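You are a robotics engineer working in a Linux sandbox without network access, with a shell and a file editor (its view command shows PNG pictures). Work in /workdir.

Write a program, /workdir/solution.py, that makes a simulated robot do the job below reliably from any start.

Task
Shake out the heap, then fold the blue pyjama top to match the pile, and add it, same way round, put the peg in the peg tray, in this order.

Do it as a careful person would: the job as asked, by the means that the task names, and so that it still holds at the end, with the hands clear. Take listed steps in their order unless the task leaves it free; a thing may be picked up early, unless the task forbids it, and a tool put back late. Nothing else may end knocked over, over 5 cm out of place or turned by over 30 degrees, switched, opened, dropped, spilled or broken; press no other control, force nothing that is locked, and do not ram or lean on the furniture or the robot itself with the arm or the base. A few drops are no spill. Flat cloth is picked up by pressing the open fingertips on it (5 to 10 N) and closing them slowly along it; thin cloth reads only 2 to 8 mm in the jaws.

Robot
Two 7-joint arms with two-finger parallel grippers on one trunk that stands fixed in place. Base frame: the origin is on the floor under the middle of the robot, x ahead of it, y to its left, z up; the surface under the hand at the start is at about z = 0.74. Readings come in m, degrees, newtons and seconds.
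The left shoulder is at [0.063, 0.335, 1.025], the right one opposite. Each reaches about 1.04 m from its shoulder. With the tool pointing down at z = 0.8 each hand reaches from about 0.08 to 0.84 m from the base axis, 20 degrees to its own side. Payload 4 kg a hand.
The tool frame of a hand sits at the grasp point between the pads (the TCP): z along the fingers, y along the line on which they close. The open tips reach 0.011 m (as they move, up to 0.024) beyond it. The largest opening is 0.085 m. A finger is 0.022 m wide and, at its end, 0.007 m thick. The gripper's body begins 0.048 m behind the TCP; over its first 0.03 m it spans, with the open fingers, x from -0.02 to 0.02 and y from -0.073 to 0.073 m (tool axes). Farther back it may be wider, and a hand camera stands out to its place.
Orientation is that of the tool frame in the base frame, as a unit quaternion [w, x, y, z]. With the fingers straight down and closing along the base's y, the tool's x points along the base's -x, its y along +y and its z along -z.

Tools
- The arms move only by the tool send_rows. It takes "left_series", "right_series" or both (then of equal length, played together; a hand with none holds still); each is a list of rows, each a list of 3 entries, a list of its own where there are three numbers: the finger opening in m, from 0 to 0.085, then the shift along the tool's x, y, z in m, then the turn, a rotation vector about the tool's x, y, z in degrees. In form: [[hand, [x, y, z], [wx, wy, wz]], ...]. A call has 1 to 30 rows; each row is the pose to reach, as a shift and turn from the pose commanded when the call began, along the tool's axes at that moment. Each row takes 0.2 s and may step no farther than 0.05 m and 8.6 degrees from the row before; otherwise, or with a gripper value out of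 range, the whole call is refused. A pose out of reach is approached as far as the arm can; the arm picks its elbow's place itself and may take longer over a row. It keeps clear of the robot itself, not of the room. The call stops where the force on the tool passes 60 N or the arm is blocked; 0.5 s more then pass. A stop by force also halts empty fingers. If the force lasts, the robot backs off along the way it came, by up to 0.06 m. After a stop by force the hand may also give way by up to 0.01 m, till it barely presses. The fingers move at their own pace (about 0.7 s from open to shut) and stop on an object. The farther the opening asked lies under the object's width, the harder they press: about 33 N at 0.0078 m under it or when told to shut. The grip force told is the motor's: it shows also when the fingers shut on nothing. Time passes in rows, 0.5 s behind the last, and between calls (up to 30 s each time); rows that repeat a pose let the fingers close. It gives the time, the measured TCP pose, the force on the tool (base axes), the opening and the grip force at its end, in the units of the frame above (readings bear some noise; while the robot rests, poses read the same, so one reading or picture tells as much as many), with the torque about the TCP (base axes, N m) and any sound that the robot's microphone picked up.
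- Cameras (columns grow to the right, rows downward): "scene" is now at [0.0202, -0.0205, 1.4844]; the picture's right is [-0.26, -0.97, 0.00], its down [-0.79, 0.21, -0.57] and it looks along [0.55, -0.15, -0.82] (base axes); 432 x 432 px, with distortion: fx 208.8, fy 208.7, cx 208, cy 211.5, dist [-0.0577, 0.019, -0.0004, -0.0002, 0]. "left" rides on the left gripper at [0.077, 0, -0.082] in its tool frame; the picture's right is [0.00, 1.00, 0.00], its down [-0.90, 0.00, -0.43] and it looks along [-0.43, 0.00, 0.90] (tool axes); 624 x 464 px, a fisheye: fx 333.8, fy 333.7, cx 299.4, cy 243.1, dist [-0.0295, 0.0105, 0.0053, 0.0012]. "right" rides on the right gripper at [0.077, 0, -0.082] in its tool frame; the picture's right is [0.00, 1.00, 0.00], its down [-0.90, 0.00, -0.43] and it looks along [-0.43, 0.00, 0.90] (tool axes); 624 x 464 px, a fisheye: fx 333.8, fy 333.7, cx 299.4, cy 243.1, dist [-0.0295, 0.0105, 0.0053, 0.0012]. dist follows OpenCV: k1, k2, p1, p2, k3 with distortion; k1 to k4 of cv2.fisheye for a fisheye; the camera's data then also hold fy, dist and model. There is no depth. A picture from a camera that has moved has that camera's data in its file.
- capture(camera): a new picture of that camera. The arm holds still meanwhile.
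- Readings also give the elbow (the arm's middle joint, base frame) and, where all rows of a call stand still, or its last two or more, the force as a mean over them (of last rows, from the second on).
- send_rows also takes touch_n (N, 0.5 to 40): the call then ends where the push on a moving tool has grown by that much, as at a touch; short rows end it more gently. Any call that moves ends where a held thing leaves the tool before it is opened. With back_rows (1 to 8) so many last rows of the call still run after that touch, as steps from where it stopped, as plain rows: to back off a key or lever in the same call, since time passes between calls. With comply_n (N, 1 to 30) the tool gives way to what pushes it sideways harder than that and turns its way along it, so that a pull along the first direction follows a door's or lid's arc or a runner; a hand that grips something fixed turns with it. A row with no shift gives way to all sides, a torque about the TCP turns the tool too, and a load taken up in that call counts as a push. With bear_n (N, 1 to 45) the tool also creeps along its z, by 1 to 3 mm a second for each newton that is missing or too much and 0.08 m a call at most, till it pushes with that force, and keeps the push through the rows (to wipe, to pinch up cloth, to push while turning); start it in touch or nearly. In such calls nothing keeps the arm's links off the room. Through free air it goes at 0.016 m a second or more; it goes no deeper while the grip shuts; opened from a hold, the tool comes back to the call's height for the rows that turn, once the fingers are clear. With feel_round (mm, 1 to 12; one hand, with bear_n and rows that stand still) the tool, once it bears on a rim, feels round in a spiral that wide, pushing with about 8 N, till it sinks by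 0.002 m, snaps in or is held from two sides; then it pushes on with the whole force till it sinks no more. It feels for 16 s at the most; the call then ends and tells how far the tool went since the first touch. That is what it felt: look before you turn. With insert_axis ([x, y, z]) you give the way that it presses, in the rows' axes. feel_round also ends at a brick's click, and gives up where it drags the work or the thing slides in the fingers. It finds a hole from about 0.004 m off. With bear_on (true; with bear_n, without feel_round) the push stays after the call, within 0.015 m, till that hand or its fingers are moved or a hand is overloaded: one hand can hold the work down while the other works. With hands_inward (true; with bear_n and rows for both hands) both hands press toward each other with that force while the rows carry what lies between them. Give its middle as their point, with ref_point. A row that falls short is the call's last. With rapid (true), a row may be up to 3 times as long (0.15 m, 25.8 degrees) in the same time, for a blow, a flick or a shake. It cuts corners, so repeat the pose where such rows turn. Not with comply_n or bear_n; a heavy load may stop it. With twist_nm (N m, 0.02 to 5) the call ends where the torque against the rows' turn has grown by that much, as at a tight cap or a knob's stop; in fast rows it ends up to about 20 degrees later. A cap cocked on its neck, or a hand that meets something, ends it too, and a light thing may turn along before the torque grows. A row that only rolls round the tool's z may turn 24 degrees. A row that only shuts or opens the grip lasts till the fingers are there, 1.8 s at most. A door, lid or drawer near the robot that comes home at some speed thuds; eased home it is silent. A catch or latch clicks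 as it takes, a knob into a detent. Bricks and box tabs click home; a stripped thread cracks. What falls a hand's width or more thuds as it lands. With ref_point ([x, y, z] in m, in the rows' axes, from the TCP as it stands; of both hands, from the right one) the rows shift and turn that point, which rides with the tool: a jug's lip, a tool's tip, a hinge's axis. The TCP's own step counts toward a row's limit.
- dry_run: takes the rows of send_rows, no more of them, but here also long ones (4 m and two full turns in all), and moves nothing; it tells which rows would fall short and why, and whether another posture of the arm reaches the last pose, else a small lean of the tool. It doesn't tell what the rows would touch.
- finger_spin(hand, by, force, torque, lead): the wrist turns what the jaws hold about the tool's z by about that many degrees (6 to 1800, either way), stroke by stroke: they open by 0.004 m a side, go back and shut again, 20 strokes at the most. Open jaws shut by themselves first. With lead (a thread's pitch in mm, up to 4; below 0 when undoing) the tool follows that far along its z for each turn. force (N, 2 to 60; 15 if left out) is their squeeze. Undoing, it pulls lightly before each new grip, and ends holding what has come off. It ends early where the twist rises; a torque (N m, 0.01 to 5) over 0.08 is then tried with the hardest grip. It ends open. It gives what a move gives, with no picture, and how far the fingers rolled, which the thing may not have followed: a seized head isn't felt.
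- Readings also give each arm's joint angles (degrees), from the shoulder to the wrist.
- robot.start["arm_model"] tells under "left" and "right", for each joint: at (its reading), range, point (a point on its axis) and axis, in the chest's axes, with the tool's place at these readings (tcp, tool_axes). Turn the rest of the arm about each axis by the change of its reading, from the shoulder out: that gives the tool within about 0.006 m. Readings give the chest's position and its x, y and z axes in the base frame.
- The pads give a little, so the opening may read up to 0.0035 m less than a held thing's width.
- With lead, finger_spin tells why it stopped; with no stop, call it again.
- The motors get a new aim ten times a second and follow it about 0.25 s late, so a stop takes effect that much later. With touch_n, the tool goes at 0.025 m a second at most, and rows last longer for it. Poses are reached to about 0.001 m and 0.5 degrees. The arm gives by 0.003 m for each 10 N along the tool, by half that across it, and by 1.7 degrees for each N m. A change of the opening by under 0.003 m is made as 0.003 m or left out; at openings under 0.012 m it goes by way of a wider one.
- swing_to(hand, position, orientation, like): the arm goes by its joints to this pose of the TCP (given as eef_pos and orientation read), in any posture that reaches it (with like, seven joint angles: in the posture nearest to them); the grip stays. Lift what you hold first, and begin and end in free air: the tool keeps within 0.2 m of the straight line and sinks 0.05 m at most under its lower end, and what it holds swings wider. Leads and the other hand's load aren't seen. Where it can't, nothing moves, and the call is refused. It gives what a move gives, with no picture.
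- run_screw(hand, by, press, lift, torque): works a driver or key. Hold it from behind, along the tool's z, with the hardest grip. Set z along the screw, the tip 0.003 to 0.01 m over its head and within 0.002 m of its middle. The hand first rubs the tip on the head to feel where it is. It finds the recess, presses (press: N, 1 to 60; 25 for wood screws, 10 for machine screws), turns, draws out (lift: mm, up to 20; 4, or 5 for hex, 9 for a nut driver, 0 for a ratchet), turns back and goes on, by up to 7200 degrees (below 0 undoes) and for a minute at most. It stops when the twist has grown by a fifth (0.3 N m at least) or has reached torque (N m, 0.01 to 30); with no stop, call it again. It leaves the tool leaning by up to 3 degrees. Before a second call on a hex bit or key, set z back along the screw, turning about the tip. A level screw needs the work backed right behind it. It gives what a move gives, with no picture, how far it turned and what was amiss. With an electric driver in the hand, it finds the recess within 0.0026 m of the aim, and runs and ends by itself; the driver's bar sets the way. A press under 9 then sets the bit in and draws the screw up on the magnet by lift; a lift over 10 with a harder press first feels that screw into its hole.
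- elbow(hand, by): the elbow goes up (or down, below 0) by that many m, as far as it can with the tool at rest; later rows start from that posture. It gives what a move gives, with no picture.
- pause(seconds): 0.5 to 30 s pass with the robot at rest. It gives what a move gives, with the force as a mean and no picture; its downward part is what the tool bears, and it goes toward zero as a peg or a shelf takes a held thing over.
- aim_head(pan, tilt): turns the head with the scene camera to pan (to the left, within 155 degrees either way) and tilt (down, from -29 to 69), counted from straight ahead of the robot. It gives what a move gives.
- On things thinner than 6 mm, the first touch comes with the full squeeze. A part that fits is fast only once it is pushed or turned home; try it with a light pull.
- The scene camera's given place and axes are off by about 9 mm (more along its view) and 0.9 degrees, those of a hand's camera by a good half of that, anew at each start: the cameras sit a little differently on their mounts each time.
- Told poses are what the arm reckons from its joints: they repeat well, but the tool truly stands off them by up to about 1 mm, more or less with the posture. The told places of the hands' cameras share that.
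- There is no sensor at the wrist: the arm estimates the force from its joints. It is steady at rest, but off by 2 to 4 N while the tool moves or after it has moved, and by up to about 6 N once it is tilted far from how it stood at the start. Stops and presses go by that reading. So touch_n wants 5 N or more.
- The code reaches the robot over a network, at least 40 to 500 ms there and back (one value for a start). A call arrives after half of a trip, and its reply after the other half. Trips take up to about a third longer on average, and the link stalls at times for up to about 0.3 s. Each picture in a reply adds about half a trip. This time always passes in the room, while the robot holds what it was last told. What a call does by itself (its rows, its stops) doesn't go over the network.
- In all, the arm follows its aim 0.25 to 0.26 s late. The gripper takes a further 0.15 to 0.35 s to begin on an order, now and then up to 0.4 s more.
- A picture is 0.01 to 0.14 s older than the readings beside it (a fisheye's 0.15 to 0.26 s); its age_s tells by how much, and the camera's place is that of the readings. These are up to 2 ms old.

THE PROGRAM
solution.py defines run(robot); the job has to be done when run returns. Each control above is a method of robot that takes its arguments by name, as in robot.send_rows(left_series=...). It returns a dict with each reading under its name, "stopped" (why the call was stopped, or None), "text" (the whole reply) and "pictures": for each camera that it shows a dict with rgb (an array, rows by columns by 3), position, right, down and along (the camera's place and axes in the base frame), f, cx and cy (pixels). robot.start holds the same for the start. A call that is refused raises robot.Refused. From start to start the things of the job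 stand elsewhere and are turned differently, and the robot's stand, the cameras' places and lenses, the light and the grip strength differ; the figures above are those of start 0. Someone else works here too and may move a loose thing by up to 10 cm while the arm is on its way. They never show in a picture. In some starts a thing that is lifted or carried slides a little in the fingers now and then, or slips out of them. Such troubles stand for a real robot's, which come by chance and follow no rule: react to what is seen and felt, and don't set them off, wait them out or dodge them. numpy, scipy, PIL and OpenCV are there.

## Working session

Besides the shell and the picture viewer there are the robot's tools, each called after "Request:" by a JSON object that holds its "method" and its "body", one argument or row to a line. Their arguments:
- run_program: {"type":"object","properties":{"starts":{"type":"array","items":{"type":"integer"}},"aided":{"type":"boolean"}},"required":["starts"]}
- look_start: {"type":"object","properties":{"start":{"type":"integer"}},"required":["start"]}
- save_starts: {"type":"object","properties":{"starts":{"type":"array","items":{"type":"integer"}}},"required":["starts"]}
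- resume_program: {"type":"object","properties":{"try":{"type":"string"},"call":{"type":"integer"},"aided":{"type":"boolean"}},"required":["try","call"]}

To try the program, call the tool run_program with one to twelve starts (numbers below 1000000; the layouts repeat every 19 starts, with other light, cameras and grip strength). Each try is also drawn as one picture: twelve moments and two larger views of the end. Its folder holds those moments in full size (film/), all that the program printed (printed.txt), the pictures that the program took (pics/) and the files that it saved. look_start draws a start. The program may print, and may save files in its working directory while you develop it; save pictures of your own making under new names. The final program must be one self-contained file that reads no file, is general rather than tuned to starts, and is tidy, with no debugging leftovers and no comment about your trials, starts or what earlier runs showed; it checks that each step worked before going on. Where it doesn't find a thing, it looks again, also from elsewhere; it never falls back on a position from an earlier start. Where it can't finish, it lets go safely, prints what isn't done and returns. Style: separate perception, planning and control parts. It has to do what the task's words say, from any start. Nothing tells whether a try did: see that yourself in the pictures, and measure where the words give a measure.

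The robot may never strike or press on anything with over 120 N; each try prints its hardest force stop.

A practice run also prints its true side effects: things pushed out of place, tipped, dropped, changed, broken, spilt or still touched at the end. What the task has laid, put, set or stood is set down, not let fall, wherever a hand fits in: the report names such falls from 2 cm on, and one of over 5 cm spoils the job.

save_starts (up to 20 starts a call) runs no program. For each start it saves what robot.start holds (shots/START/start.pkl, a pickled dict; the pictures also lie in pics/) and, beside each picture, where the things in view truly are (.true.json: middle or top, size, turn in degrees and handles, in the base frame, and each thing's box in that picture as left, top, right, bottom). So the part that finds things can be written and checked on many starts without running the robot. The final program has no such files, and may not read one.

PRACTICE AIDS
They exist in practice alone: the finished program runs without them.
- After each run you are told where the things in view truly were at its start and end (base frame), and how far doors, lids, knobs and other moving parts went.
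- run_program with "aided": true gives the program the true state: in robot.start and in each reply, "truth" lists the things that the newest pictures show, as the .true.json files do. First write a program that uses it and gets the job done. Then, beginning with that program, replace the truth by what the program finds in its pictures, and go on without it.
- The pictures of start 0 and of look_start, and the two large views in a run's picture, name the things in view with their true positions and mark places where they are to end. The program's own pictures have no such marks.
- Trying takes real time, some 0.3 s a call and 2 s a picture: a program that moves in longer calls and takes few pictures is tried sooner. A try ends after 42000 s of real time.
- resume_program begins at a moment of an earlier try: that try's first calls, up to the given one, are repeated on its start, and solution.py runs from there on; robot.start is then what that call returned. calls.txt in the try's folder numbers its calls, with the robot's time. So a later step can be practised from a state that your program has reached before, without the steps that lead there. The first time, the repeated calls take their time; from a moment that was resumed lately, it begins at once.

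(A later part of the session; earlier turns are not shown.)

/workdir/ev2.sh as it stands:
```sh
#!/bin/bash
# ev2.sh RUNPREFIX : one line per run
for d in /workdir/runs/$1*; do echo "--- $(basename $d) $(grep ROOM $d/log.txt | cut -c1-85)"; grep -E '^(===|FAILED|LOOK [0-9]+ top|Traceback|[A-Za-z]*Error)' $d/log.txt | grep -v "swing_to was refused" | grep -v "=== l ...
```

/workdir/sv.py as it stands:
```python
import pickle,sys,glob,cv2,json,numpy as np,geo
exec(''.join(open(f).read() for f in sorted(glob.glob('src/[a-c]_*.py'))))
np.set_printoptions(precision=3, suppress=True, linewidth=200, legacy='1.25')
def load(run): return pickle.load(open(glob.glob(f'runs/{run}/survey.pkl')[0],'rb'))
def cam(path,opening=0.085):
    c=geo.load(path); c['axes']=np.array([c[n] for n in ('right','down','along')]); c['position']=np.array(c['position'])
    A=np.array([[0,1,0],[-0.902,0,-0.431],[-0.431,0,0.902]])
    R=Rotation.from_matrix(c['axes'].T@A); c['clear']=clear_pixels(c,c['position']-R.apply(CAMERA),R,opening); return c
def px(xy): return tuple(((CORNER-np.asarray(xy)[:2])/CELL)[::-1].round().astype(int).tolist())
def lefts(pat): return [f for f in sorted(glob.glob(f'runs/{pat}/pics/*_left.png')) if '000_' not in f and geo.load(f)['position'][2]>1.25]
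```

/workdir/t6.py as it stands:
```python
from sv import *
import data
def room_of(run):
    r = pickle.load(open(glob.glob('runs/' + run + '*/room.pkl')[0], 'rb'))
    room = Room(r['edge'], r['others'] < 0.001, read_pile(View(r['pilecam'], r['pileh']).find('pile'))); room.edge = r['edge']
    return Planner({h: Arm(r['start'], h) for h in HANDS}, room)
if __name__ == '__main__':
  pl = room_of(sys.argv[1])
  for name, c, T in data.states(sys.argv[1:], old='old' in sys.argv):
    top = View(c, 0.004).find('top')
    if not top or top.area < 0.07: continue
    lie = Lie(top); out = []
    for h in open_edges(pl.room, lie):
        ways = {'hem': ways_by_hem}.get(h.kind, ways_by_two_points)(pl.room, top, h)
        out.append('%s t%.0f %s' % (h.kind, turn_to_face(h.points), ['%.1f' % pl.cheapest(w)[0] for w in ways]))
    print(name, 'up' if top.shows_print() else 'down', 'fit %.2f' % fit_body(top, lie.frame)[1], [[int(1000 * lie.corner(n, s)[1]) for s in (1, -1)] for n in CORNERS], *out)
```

Request:
{"method": "run_program", "body": {
  "starts": [70,71,72,73,74,75,76,78,79,83,85,88],
  "aided": true
}}

```text
start 70: the program ran to its end; ended at 619 s after 189 calls; force stops 0; side effects: none; picture: runs/033_start70/film.png
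truly, at the start (base frame, m): blue pyjama top middle [0.447, 0.101, 0.772], its own corners (two of the hem, then the upper outer ends) [[0.526, 0.105, 0.741], [0.454, 0.097, 0.741], [0.398, 0.199, 0.741], [0.502, 0.024, 0.741]], the middle of its top edge [0.363, 0.123, 0.745], 20% lying open; peg middle [0.338, -0.537, 0.748], turned -126.0 degrees; peg tray top [0.544, -0.518, 0.744], turned -105.0 degrees; peg tray middle [0.544, -0.518, 0.755], turned -105.0 degrees; folded yellow pyjama top middle [0.418, -0.278, 0.779], turned -74.0 degrees; folded green pyjama top middle [0.417, -0.27, 0.758], turned -77.0 degrees; linen board middle [0.415, -0.276, 0.744], turned -75.0 degrees
truly, at the end (base frame, m): blue pyjama top middle [0.397, -0.274, 0.808], its own corners (two of the hem, then the upper outer ends) [[0.469, -0.232, 0.798], [0.468, -0.249, 0.795], [0.451, -0.273, 0.822], [0.401, -0.254, 0.805]], the middle of its top edge [0.5, -0.239, 0.791], 24% lying open; peg middle [0.543, -0.518, 0.752], turned 166.0 degrees; peg tray top [0.544, -0.518, 0.744], turned -105.0 degrees; folded yellow pyjama top middle [0.418, -0.278, 0.779], turned -74.0 degrees; peg tray middle [0.544, -0.518, 0.755], turned -105.0 degrees; folded green pyjama top middle [0.417, -0.27, 0.758], turned -77.0 degrees; washing tub middle [0.641, 0.453, 0.782], turned -172.0 degrees; linen board middle [0.415, -0.276, 0.744], turned -75.0 degrees

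start 71: the program ran to its end; ended at 1023 s after 291 calls; force stops 0; side effects: none; picture: runs/033_start71/film.png
truly, at the start (base frame, m): blue pyjama top middle [0.447, 0.101, 0.772], its own corners (two of the hem, then the upper outer ends) [[0.526, 0.105, 0.741], [0.454, 0.097, 0.741], [0.398, 0.199, 0.741], [0.502, 0.024, 0.741]], the middle of its top edge [0.363, 0.123, 0.745], 20% lying open; peg middle [0.527, -0.529, 0.748], turned -18.0 degrees; peg tray top [0.696, -0.498, 0.744], turned -107.0 degrees; folded yellow pyjama top middle [0.381, -0.235, 0.779], turned -75.0 degrees; folded green pyjama top middle [0.38, -0.226, 0.758], turned -78.0 degrees; linen board middle [0.378, -0.233, 0.744], turned -76.0 degrees; peg tray middle [0.696, -0.498, 0.755], turned -107.0 degrees
truly, at the end (base frame, m): blue pyjama top middle [0.367, -0.234, 0.804], its own corners (two of the hem, then the upper outer ends) [[0.435, -0.172, 0.797], [0.455, -0.238, 0.799], [0.417, -0.283, 0.807], [0.405, -0.184, 0.812]], the middle of its top edge [0.475, -0.201, 0.791], 25% lying open; peg middle [0.698, -0.499, 0.752], turned -17.0 degrees; peg tray top [0.696, -0.498, 0.744], turned -107.0 degrees; washing tub middle [0.627, 0.461, 0.782], turned -179.0 degrees; folded yellow pyjama top middle [0.381, -0.235, 0.779], turned -75.0 degrees

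start 72: the program ran to its end; ended at 739 s after 213 calls; force stops 0; side effects: none; picture: runs/033_start72/film.png
truly, at the start (base frame, m): blue pyjama top middle [0.547, 0.051, 0.772], its own corners (two of the hem, then the upper outer ends) [[0.626, 0.055, 0.741], [0.554, 0.047, 0.741], [0.498, 0.149, 0.741], [0.602, -0.026, 0.741]], the middle of its top edge [0.463, 0.073, 0.745], 20% lying open; peg middle [0.439, -0.577, 0.748], turned 28.0 degrees; peg tray top [0.632, -0.561, 0.744], turned 40.0 degrees; folded yellow pyjama top middle [0.535, -0.298, 0.779], turned -70.0 degrees; folded green pyjama top middle [0.533, -0.293, 0.758], turned -73.0 degrees; linen board middle [0.532, -0.296, 0.744], turned -71.0 degrees; peg tray middle [0.632, -0.561, 0.755], turned 40.0 degrees
truly, at the end (base frame, m): blue pyjama top middle [0.562, 0.042, 0.749], its own corners (two of the hem, then the upper outer ends) [[0.784, 0.041, 0.761], [0.76, 0.032, 0.752], [0.469, -0.015, 0.757], [0.476, 0.052, 0.763]], the middle of its top edge [0.361, 0.032, 0.745], 47% lying open; peg middle [0.439, -0.577, 0.748], turned 28.0 degrees; peg tray top [0.632, -0.561, 0.744], turned 40.0 degrees; folded yellow pyjama top middle [0.535, -0.298, 0.779], turned -70.0 degrees; folded green pyjama top middle [0.533, -0.293, 0.758], turned -73.0 degrees; linen board middle [0.532, -0.296, 0.744], turned -71.0 degrees; washing tub middle [0.66, 0.422, 0.782], turned 174.0 degrees
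Not done: shaking out the top, folding it and adding it to the pile; putting the peg in its tray (the arms cannot reach there).

start 73: the program ran to its end; ended at 678 s after 193 calls; force stops 0; side effects: none; picture: runs/033_start73/film.png
truly, at the start (base frame, m): blue pyjama top middle [0.453, 0.069, 0.772], its own corners (two of the hem, then the upper outer ends) [[0.374, 0.065, 0.741], [0.446, 0.073, 0.741], [0.502, -0.029, 0.741], [0.398, 0.146, 0.741]], the middle of its top edge [0.537, 0.047, 0.745], 20% lying open; peg middle [0.472, -0.591, 0.748], turned 54.0 degrees; peg tray top [0.644, -0.54, 0.744], turned -84.0 degrees; folded yellow pyjama top middle [0.356, -0.349, 0.779], turned -90.0 degrees; folded green pyjama top middle [0.355, -0.347, 0.758], turned -93.0 degrees; linen board middle [0.353, -0.346, 0.744], turned -91.0 degrees; peg tray middle [0.644, -0.54, 0.755], turned -84.0 degrees
truly, at the end (base frame, m): blue pyjama top middle [0.355, -0.345, 0.804], its own corners (two of the hem, then the upper outer ends) [[0.426, -0.302, 0.801], [0.427, -0.381, 0.791], [0.4, -0.392, 0.809], [0.387, -0.3, 0.804]], the middle of its top edge [0.482, -0.343, 0.784], 27% lying open; peg middle [0.472, -0.591, 0.748], turned 54.0 degrees; peg tray top [0.644, -0.54, 0.744], turned -84.0 degrees; folded yellow pyjama top middle [0.356, -0.349, 0.779], turned -90.0 degrees; folded green pyjama top middle [0.354, -0.347, 0.758], turned -93.0 degrees; linen board middle [0.353, -0.346, 0.744], turned -91.0 degrees; washing tub middle [0.64, 0.436, 0.782], turned 178.0 degrees
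Not done: shaking out the top, folding it and adding it to the pile; putting the peg in its tray (the packet does not lie neatly on the pile).

start 74: the program ran to its end; ended at 533 s after 153 calls; force stops 0; side effects: none; picture: runs/033_start74/film.png
truly, at the start (base frame, m): blue pyjama top middle [0.547, 0.151, 0.772], its own corners (two of the hem, then the upper outer ends) [[0.626, 0.155, 0.741], [0.554, 0.147, 0.741], [0.498, 0.249, 0.741], [0.602, 0.074, 0.741]], the middle of its top edge [0.463, 0.173, 0.745], 20% lying open; peg middle [0.557, -0.414, 0.748], turned -157.0 degrees; peg tray top [0.702, -0.41, 0.744], turned -78.0 degrees; peg tray middle [0.702, -0.41, 0.755], turned -78.0 degrees; folded yellow pyjama top middle [0.478, -0.181, 0.779], turned -76.0 degrees; folded green pyjama top middle [0.477, -0.172, 0.758], turned -78.0 degrees; linen board middle [0.475, -0.179, 0.744], turned -77.0 degrees
truly, at the end (base frame, m): blue pyjama top middle [0.563, 0.17, 0.749], its own corners (two of the hem, then the upper outer ends) [[0.774, 0.173, 0.76], [0.788, 0.148, 0.752], [0.451, 0.122, 0.763], [0.477, 0.243, 0.772]], the middle of its top edge [0.368, 0.18, 0.744], 46% lying open; peg middle [0.557, -0.414, 0.748], turned -157.0 degrees; peg tray top [0.702, -0.41, 0.744], turned -78.0 degrees
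Not done: shaking out the top, folding it and adding it to the pile; putting the peg in its tray (the arms cannot reach there).

start 75: the program ran to its end; ended at 727 s after 205 calls; force stops 0; side effects: none; picture: runs/033_start75/film.png
truly, at the start (base frame, m): blue pyjama top middle [0.447, 0.101, 0.772], its own corners (two of the hem, then the upper outer ends) [[0.526, 0.105, 0.741], [0.454, 0.097, 0.741], [0.398, 0.199, 0.741], [0.502, 0.024, 0.741]], the middle of its top edge [0.363, 0.123, 0.745], 20% lying open; peg middle [0.352, -0.469, 0.748], turned 24.0 degrees; peg tray top [0.569, -0.513, 0.744], turned 44.0 degrees; folded yellow pyjama top middle [0.412, -0.226, 0.779], turned -62.0 degrees; folded green pyjama top middle [0.408, -0.227, 0.758], turned -64.0 degrees; linen board middle [0.408, -0.224, 0.744], turned -63.0 degrees; peg tray middle [0.569, -0.513, 0.755], turned 44.0 degrees
truly, at the end (base frame, m): blue pyjama top middle [0.4, -0.233, 0.806], its own corners (two of the hem, then the upper outer ends) [[0.461, -0.168, 0.795], [0.49, -0.236, 0.8], [0.469, -0.28, 0.809], [0.408, -0.195, 0.805]], the middle of its top edge [0.503, -0.17, 0.791], 27% lying open; peg middle [0.569, -0.514, 0.752], turned -47.0 degrees; peg tray top [0.569, -0.513, 0.744], turned 44.0 degrees; washing tub middle [0.571, 0.451, 0.782], turned -175.0 degrees; peg tray middle [0.569, -0.513, 0.755], turned 44.0 degrees; folded yellow pyjama top middle [0.412, -0.226, 0.779], turned -62.0 degrees

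start 76: the program ran to its end; ended at 747 s after 244 calls; force stops 0; side effects: none; picture: runs/033_start76/film.png
truly, at the start (base frame, m): blue pyjama top middle [0.447, 0.101, 0.772], its own corners (two of the hem, then the upper outer ends) [[0.526, 0.105, 0.741], [0.454, 0.097, 0.741], [0.398, 0.199, 0.741], [0.502, 0.024, 0.741]], the middle of its top edge [0.363, 0.123, 0.745], 20% lying open; peg middle [0.334, -0.508, 0.748], turned -99.0 degrees; peg tray top [0.687, -0.389, 0.744], turned -86.0 degrees; folded yellow pyjama top middle [0.373, -0.324, 0.779], turned -88.0 degrees; folded green pyjama top middle [0.371, -0.32, 0.758], turned -91.0 degrees; linen board middle [0.37, -0.321, 0.744], turned -89.0 degrees; peg tray middle [0.687, -0.389, 0.755], turned -86.0 degrees
truly, at the end (base frame, m): blue pyjama top middle [0.358, -0.326, 0.804], its own corners (two of the hem, then the upper outer ends) [[0.445, -0.283, 0.794], [0.435, -0.357, 0.809], [0.367, -0.375, 0.799], [0.405, -0.289, 0.801]], the middle of its top edge [0.472, -0.337, 0.791], 25% lying open; peg middle [0.682, -0.389, 0.752], turned -174.0 degrees; peg tray top [0.687, -0.389, 0.744], turned -86.0 degrees; folded yellow pyjama top middle [0.373, -0.324, 0.779], turned -88.0 degrees; folded green pyjama top middle [0.371, -0.32, 0.758], turned -91.0 degrees; washing tub middle [0.602, 0.438, 0.782], turned 171.0 degrees; linen board middle [0.37, -0.321, 0.744], turned -89.0 degrees

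start 78: the program ran to its end; ended at 871 s after 257 calls; force stops 1, the hardest at 82 N; side effects: none; picture: runs/033_start78/film.png
truly, at the start (base frame, m): blue pyjama top middle [0.453, 0.119, 0.772], its own corners (two of the hem, then the upper outer ends) [[0.374, 0.115, 0.741], [0.446, 0.123, 0.741], [0.502, 0.021, 0.741], [0.398, 0.196, 0.741]], the middle of its top edge [0.537, 0.096, 0.745], 20% lying open; peg middle [0.378, -0.52, 0.748], turned -37.0 degrees; peg tray top [0.71, -0.443, 0.744], turned -62.0 degrees; folded yellow pyjama top middle [0.415, -0.207, 0.779], turned -82.0 degrees; folded green pyjama top middle [0.415, -0.199, 0.758], turned -85.0 degrees; linen board middle [0.412, -0.205, 0.744], turned -83.0 degrees
truly, at the end (base frame, m): blue pyjama top middle [0.395, -0.215, 0.807], its own corners (two of the hem, then the upper outer ends) [[0.483, -0.185, 0.798], [0.471, -0.255, 0.814], [0.42, -0.263, 0.806], [0.428, -0.179, 0.815]], the middle of its top edge [0.497, -0.207, 0.792], 22% lying open; peg middle [0.712, -0.444, 0.752], turned 28.0 degrees; peg tray top [0.71, -0.443, 0.744], turned -62.0 degrees; washing tub middle [0.59, 0.438, 0.782], turned 158.0 degrees; folded yellow pyjama top middle [0.415, -0.207, 0.779], turned -82.0 degrees

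start 79: the program ran to its end; ended at 888 s after 254 calls; force stops 0; side effects: none; picture: runs/033_start79/film.png
truly, at the start (base frame, m): blue pyjama top middle [0.453, 0.069, 0.772], its own corners (two of the hem, then the upper outer ends) [[0.374, 0.065, 0.741], [0.446, 0.073, 0.741], [0.502, -0.029, 0.741], [0.398, 0.146, 0.741]], the middle of its top edge [0.537, 0.046, 0.745], 20% lying open; peg middle [0.284, -0.543, 0.748], turned 120.0 degrees; peg tray top [0.695, -0.58, 0.744], turned -85.0 degrees; folded yellow pyjama top middle [0.417, -0.245, 0.779], turned -79.0 degrees; folded green pyjama top middle [0.417, -0.235, 0.758], turned -82.0 degrees; linen board middle [0.414, -0.242, 0.744], turned -81.0 degrees
truly, at the end (base frame, m): blue pyjama top middle [0.393, -0.246, 0.812], its own corners (two of the hem, then the upper outer ends) [[0.473, -0.198, 0.793], [0.452, -0.241, 0.793], [0.433, -0.297, 0.805], [0.384, -0.215, 0.82]], the middle of its top edge [0.513, -0.225, 0.794], 22% lying open; peg middle [0.284, -0.543, 0.748], turned 120.0 degrees; peg tray top [0.695, -0.58, 0.744], turned -85.0 degrees; washing tub middle [0.573, 0.431, 0.782], turned 177.0 degrees; folded yellow pyjama top middle [0.417, -0.245, 0.779], turned -79.0 degrees; folded green pyjama top middle [0.417, -0.235, 0.758], turned -82.0 degrees
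Not done: shaking out the top, folding it and adding it to the pile; putting the peg in its tray (the packet does not lie neatly on the pile).

start 83: the program ran to its end; ended at 522 s after 146 calls; force stops 0; side effects: none; picture: runs/033_start83/film.png
truly, at the start (base frame, m): blue pyjama top middle [0.453, 0.119, 0.772], its own corners (two of the hem, then the upper outer ends) [[0.374, 0.115, 0.741], [0.446, 0.123, 0.741], [0.502, 0.021, 0.741], [0.398, 0.196, 0.741]], the middle of its top edge [0.537, 0.096, 0.745], 20% lying open; peg middle [0.478, -0.537, 0.748], turned 135.0 degrees; peg tray top [0.688, -0.54, 0.744], turned -92.0 degrees; folded yellow pyjama top middle [0.424, -0.273, 0.779], turned -95.0 degrees; folded green pyjama top middle [0.423, -0.274, 0.758], turned -98.0 degrees; linen board middle [0.422, -0.27, 0.744], turned -97.0 degrees; peg tray middle [0.688, -0.54, 0.755], turned -92.0 degrees
truly, at the end (base frame, m): blue pyjama top middle [0.348, 0.057, 0.755], its own corners (two of the hem, then the upper outer ends) [[0.24, 0.049, 0.744], [0.244, 0.086, 0.754], [0.367, 0.059, 0.753], [0.337, 0.001, 0.756]], the middle of its top edge [0.241, 0.046, 0.741], 22% lying open; peg middle [0.478, -0.537, 0.748], turned 135.0 degrees; peg tray top [0.688, -0.54, 0.744], turned -92.0 degrees; folded yellow pyjama top middle [0.424, -0.273, 0.779], turned -95.0 degrees; washing tub middle [0.598, 0.434, 0.782], turned 179.0 degrees; folded green pyjama top middle [0.423, -0.274, 0.758], turned -98.0 degrees; linen board middle [0.422, -0.269, 0.744], turned -97.0 degrees
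Not done: shaking out the top, folding it and adding it to the pile; putting the peg in its tray (the packet is not square).

start 85: the program ran to its end; ended at 461 s after 134 calls; force stops 0; side effects: none; picture: runs/033_start85/film.png
truly, at the start (base frame, m): blue pyjama top middle [0.447, 0.051, 0.772], its own corners (two of the hem, then the upper outer ends) [[0.526, 0.055, 0.741], [0.454, 0.047, 0.741], [0.398, 0.149, 0.741], [0.502, -0.026, 0.741]], the middle of its top edge [0.363, 0.073, 0.745], 20% lying open; peg middle [0.485, -0.608, 0.748], turned -39.0 degrees; peg tray top [0.692, -0.58, 0.744], turned -88.0 degrees; folded yellow pyjama top middle [0.373, -0.249, 0.779], turned -101.0 degrees; folded green pyjama top middle [0.371, -0.249, 0.758], turned -103.0 degrees; linen board middle [0.371, -0.246, 0.744], turned -102.0 degrees
truly, at the end (base frame, m): blue pyjama top middle [0.439, 0.05, 0.754], its own corners (two of the hem, then the upper outer ends) [[0.347, 0.044, 0.743], [0.33, 0.045, 0.751], [0.415, -0.029, 0.75], [0.416, 0.082, 0.757]], the middle of its top edge [0.335, 0.06, 0.744], 25% lying open; peg middle [0.485, -0.608, 0.748], turned -39.0 degrees; peg tray top [0.692, -0.58, 0.744], turned -88.0 degrees; folded yellow pyjama top middle [0.373, -0.249, 0.779], turned -101.0 degrees; washing tub middle [0.634, 0.397, 0.782], turned 177.0 degrees; folded green pyjama top middle [0.371, -0.249, 0.758], turned -103.0 degrees
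Not done: shaking out the top, folding it and adding it to the pile; putting the peg in its tray (the packet is not square).

start 88: the program ran to its end; ended at 804 s after 244 calls; force stops 0; side effects: none; picture: runs/033_start88/film.png
truly, at the start (base frame, m): blue pyjama top middle [0.447, 0.101, 0.772], its own corners (two of the hem, then the upper outer ends) [[0.526, 0.105, 0.741], [0.454, 0.097, 0.741], [0.398, 0.199, 0.741], [0.502, 0.024, 0.741]], the middle of its top edge [0.363, 0.123, 0.745], 20% lying open; peg middle [0.341, -0.502, 0.748], turned 105.0 degrees; peg tray top [0.702, -0.414, 0.744], turned -64.0 degrees; folded yellow pyjama top middle [0.393, -0.208, 0.779], turned -79.0 degrees; folded green pyjama top middle [0.392, -0.199, 0.758], turned -81.0 degrees; linen board middle [0.39, -0.206, 0.744], turned -80.0 degrees; peg tray middle [0.702, -0.414, 0.755], turned -64.0 degrees
truly, at the end (base frame, m): blue pyjama top middle [0.435, 0.143, 0.748], its own corners (two of the hem, then the upper outer ends) [[0.316, 0.337, 0.755], [0.515, 0.328, 0.742], [0.678, 0.12, 0.743], [0.287, -0.029, 0.745]], the middle of its top edge [0.482, -0.03, 0.742], 76% lying open; peg middle [0.341, -0.502, 0.748], turned 105.0 degrees; peg tray top [0.702, -0.414, 0.744], turned -64.0 degrees; washing tub middle [0.595, 0.44, 0.782], turned -180.0 degrees; folded yellow pyjama top middle [0.393, -0.208, 0.779], turned -79.0 degrees
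Not done: shaking out the top, folding it and adding it to the pile; putting the peg in its tray (the top never lay flat).
```

```bash
cd /workdir && ./ev2.sh 033 && python3 t9.py 033 && python3 t20.py 033
```

```text
--- 033_start70 ROOM edge 0.190 lane 0.10 -4 pile [ 0.415 -0.277] 16.6 [0.228 0.189] 0.051 err {'left
survey@0 3 4 tip@82 5 ends@119 6 shoulders@182 7 side@240 8 hem@297 9 fold@343 10 11 12 add_to_pile@520 14 move_peg@587 
--- 033_start71 ROOM edge 0.191 lane 0.13 -2 pile [ 0.378 -0.235] 15.7 [0.227 0.189] 0.049 err {'left
survey@0 3 4 tip@82 5 ends@114 6 shoulders@180 7 side@243 8 <the arms cannot reach there> shoulders@309 <the left hand lost its hold> 9 tip@376 10 ends@415 11 shoulders@477 12 side@557 13 shoulders@626 14 hem@688 15 fold@743 16 17 18 add_to_pile@919 20 move_peg@990 
--- 033_start72 ROOM edge 0.293 lane 0.06 0 pile [ 0.534 -0.296] 20.4 [0.223 0.186] 0.057 err {'left'
survey@0 3 4 tip@88 5 ends@123 6 shoulders@199 7 side@261 <the right hand lost its hold> 8 tip@330 9 ends@367 10 tip@432 11 ends@467 12 hem@530 13 hem@588 14 fold@640 15 16 <the arms cannot reach there> 
--- 033_start73 ROOM edge 0.191 lane 0.04 0 pile [ 0.353 -0.347] 0.0 [0.228 0.188] 0.048 err {'left':
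survey@0 3 4 tip@84 5 tip@129 6 ends@169 7 hem@232 8 hem@283 9 shoulders@327 10 hem@402 11 fold@439 12 13 14 add_to_pile@612 16 <the packet does not lie neatly on the pile> 
--- 033_start74 ROOM edge 0.290 lane 0.18 -2 pile [ 0.474 -0.181] 15.2 [0.227 0.188] 0.049 err {'left
survey@0 3 4 tip@85 5 ends@120 6 hem@182 7 side@222 8 <the arms cannot reach there> shoulders@296 9 hem@363 10 fold@420 11 12 <the arms cannot reach there> 
--- 033_start75 ROOM edge 0.191 lane 0.11 0 pile [ 0.407 -0.226] 29.2 [0.227 0.189] 0.056 err {'left'
survey@0 3 4 tip@86 5 ends@120 6 hem@190 7 side@248 8 <the arms cannot reach there> shoulders@314 9 hem@383 10 fold@448 11 12 13 add_to_pile@622 15 move_peg@690 
--- 033_start76 ROOM edge 0.190 lane 0.05 -10 pile [ 0.369 -0.324] 2.4 [0.231 0.191] 0.047 err {'left
survey@0 3 4 tip@82 5 ends@113 6 tip@173 7 ends@207 8 hem@261 9 side@321 10 shoulders@375 11 hem@435 12 fold@494 13 14 15 add_to_pile@646 17 move_peg@718 
--- 033_start78 ROOM edge 0.190 lane 0.15 -8 pile [ 0.41  -0.208] 8.8 [0.228 0.189] 0.051 err {'left'
survey@0 3 4 tip@80 5 ends@122 6 shoulders@188 <the left hand lost its hold> 7 tip@254 8 ends@293 <the hands were stopped with their load> 9 tip@366 10 ends@398 <the right hand lost its hold> 11 shoulders@482 12 hem@548 13 fold@586 14 15 16 add_to_pile@767 18 move_peg@836 
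--- 033_start79 ROOM edge 0.191 lane 0.09 0 pile [ 0.419 -0.245] 12.1 [0.203 0.178] 0.078 err {'left'
survey@0 3 4 tip@89 5 ends@131 <the right hand lost its hold> 6 tip@202 7 tip@234 8 ends@269 9 hem@340 <the left hand lost its hold> <the cloth could not be picked up> 10 shoulders@414 11 side@480 12 shoulders@526 13 hem@594 14 fold@635 15 16 17 add_to_pile@822 19 <the packet does not lie neatly on the pile> 
--- 033_start83 ROOM edge 0.189 lane 0.07 0 pile [ 0.429 -0.279] -3.6 [0.186 0.162] 0.104 err {'left'
survey@0 3 4 tip@82 5 ends@119 6 hem@170 7 hem@226 8 shoulders@282 9 fold@356 10 11 12 <the packet is not square> 
--- 033_start85 ROOM edge 0.191 lane 0.10 -6 pile [ 0.371 -0.248] -10.6 [0.226 0.188] 0.050 err {'lef
survey@0 3 4 tip@83 5 ends@117 6 <the arms cannot reach there> side@174 7 hem@244 8 fold@295 9 10 11 <the packet is not square> 
--- 033_start88 ROOM edge 0.190 lane 0.12 -2 pile [ 0.389 -0.207] 11.6 [0.228 0.19 ] 0.048 err {'left
survey@0 3 4 tip@91 5 ends@123 <the right hand lost its hold> 6 tip@179 7 ends@214 8 <the arms cannot reach there> tip@271 9 ends@329 10 side@403 11 <the arms cannot reach there> tip@467 12 ends@505 13 tip@577 14 tip@610 15 ends@642 16 hem@702 17 side@740 <the top never lay flat> 
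033_start70:14 [0.222 0.184] turn -1 fill 0.86 bulge [0.009 0.004] neck depth 0.057 w 0.006 dark 0.064 edges [ -3   8 -11   2] True yellow [7, 0, 0]
033_start71:20 [0.224 0.18 ] turn 3 fill 0.90 bulge [0.005 0.004] neck depth 0.053 w -0.006 dark 0.062 edges [ 0 15 -3  5] True yellow [0, 0, 0]
033_start73:16 [0.243 0.192] turn -4 fill 0.84 bulge [0.002 0.018] neck depth 0.061 w -0.012 dark 0.046 edges [ 7 -1 23  3] False yellow [0, 0, 0]
033_start75:15 [0.235 0.179] turn 1 fill 0.89 bulge [0.006 0.001] neck depth 0.053 w 0.004 dark 0.060 edges [-4  6  2 -5] True yellow [0, 0, 0]
033_start76:17 [0.23  0.181] turn -1 fill 0.91 bulge [0.003 0.003] neck depth 0.055 w -0.010 dark 0.050 edges [ -1   2  -2 -10] True yellow [0, 0, 0]
033_start78:18 [0.215 0.174] turn -4 fill 0.86 bulge [0.004 0.009] neck depth 0.051 w -0.006 dark 0.058 edges [ -1   6 -13 -13] True yellow [49, 0, 0]
033_start79:19 [0.209 0.148] turn -2 fill 0.91 bulge [0.    0.003] neck depth 0.043 w 0.000 dark 0.060 edges [-12  18 -10  -9] False yellow [16, 0, 0]
33 70:12 hem/front axis  -3.2  -1.7 fold  -3.1 skew  -0.7 du   3 trav -3.0 slid [-10   5] [7.4 3.1] [3.5 3.1] widths [123 158 168] | neck w  11 hem w  19 fill 0.86
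33 71:18 hem/front axis   0.6  -0.7 fold   1.4 skew   1.4 du  -1 trav  0.4 slid [-11   2] [4.4 4. ] [4. 4.] widths [152 160 162] | neck w   6 hem w  10 fill 0.90
33 73:14 hem/front axis  -0.7  -1.1 fold  -2.2 skew  -1.3 du  -2 trav -0.7 slid [-7  2] [2.5 2.5] [7.6 4. ] widths [148 168 149] | neck w   4 hem w   5 fill 0.84
33 75:13 hem/front axis   0.9  -0.1 fold   0.9 skew   0.5 du  -3 trav  0.4 slid [-10   4] [2.4 2.4] [2.4 2.4] widths [162 170 158] | neck w   1 hem w -12 fill 0.89
33 76:15 hem/front axis  -1.4  -0.1 fold  -0.2 skew   0.5 du  -1 trav -0.5 slid [-12   0] [3. 3.] [4.1 4.1] widths [158 169 168] | neck w -17 hem w   0 fill 0.91
33 78:16 hem/front axis  -1.4  -0.3 fold  -2.6 skew  -1.7 du  -9 trav -0.8 slid [-10   2] [5.8 5. ] [7.2 3.6] widths [134 154 148] | neck w -11 hem w -21 fill 0.86
33 79:17 hem/front axis   2.2  -1.0 fold   2.5 skew   1.9 du  11 trav  0.2 slid [-11   2] [6.4 3.6] [4. 4.] widths [128 146 146] | neck w   0 hem w  16 fill 0.91
```

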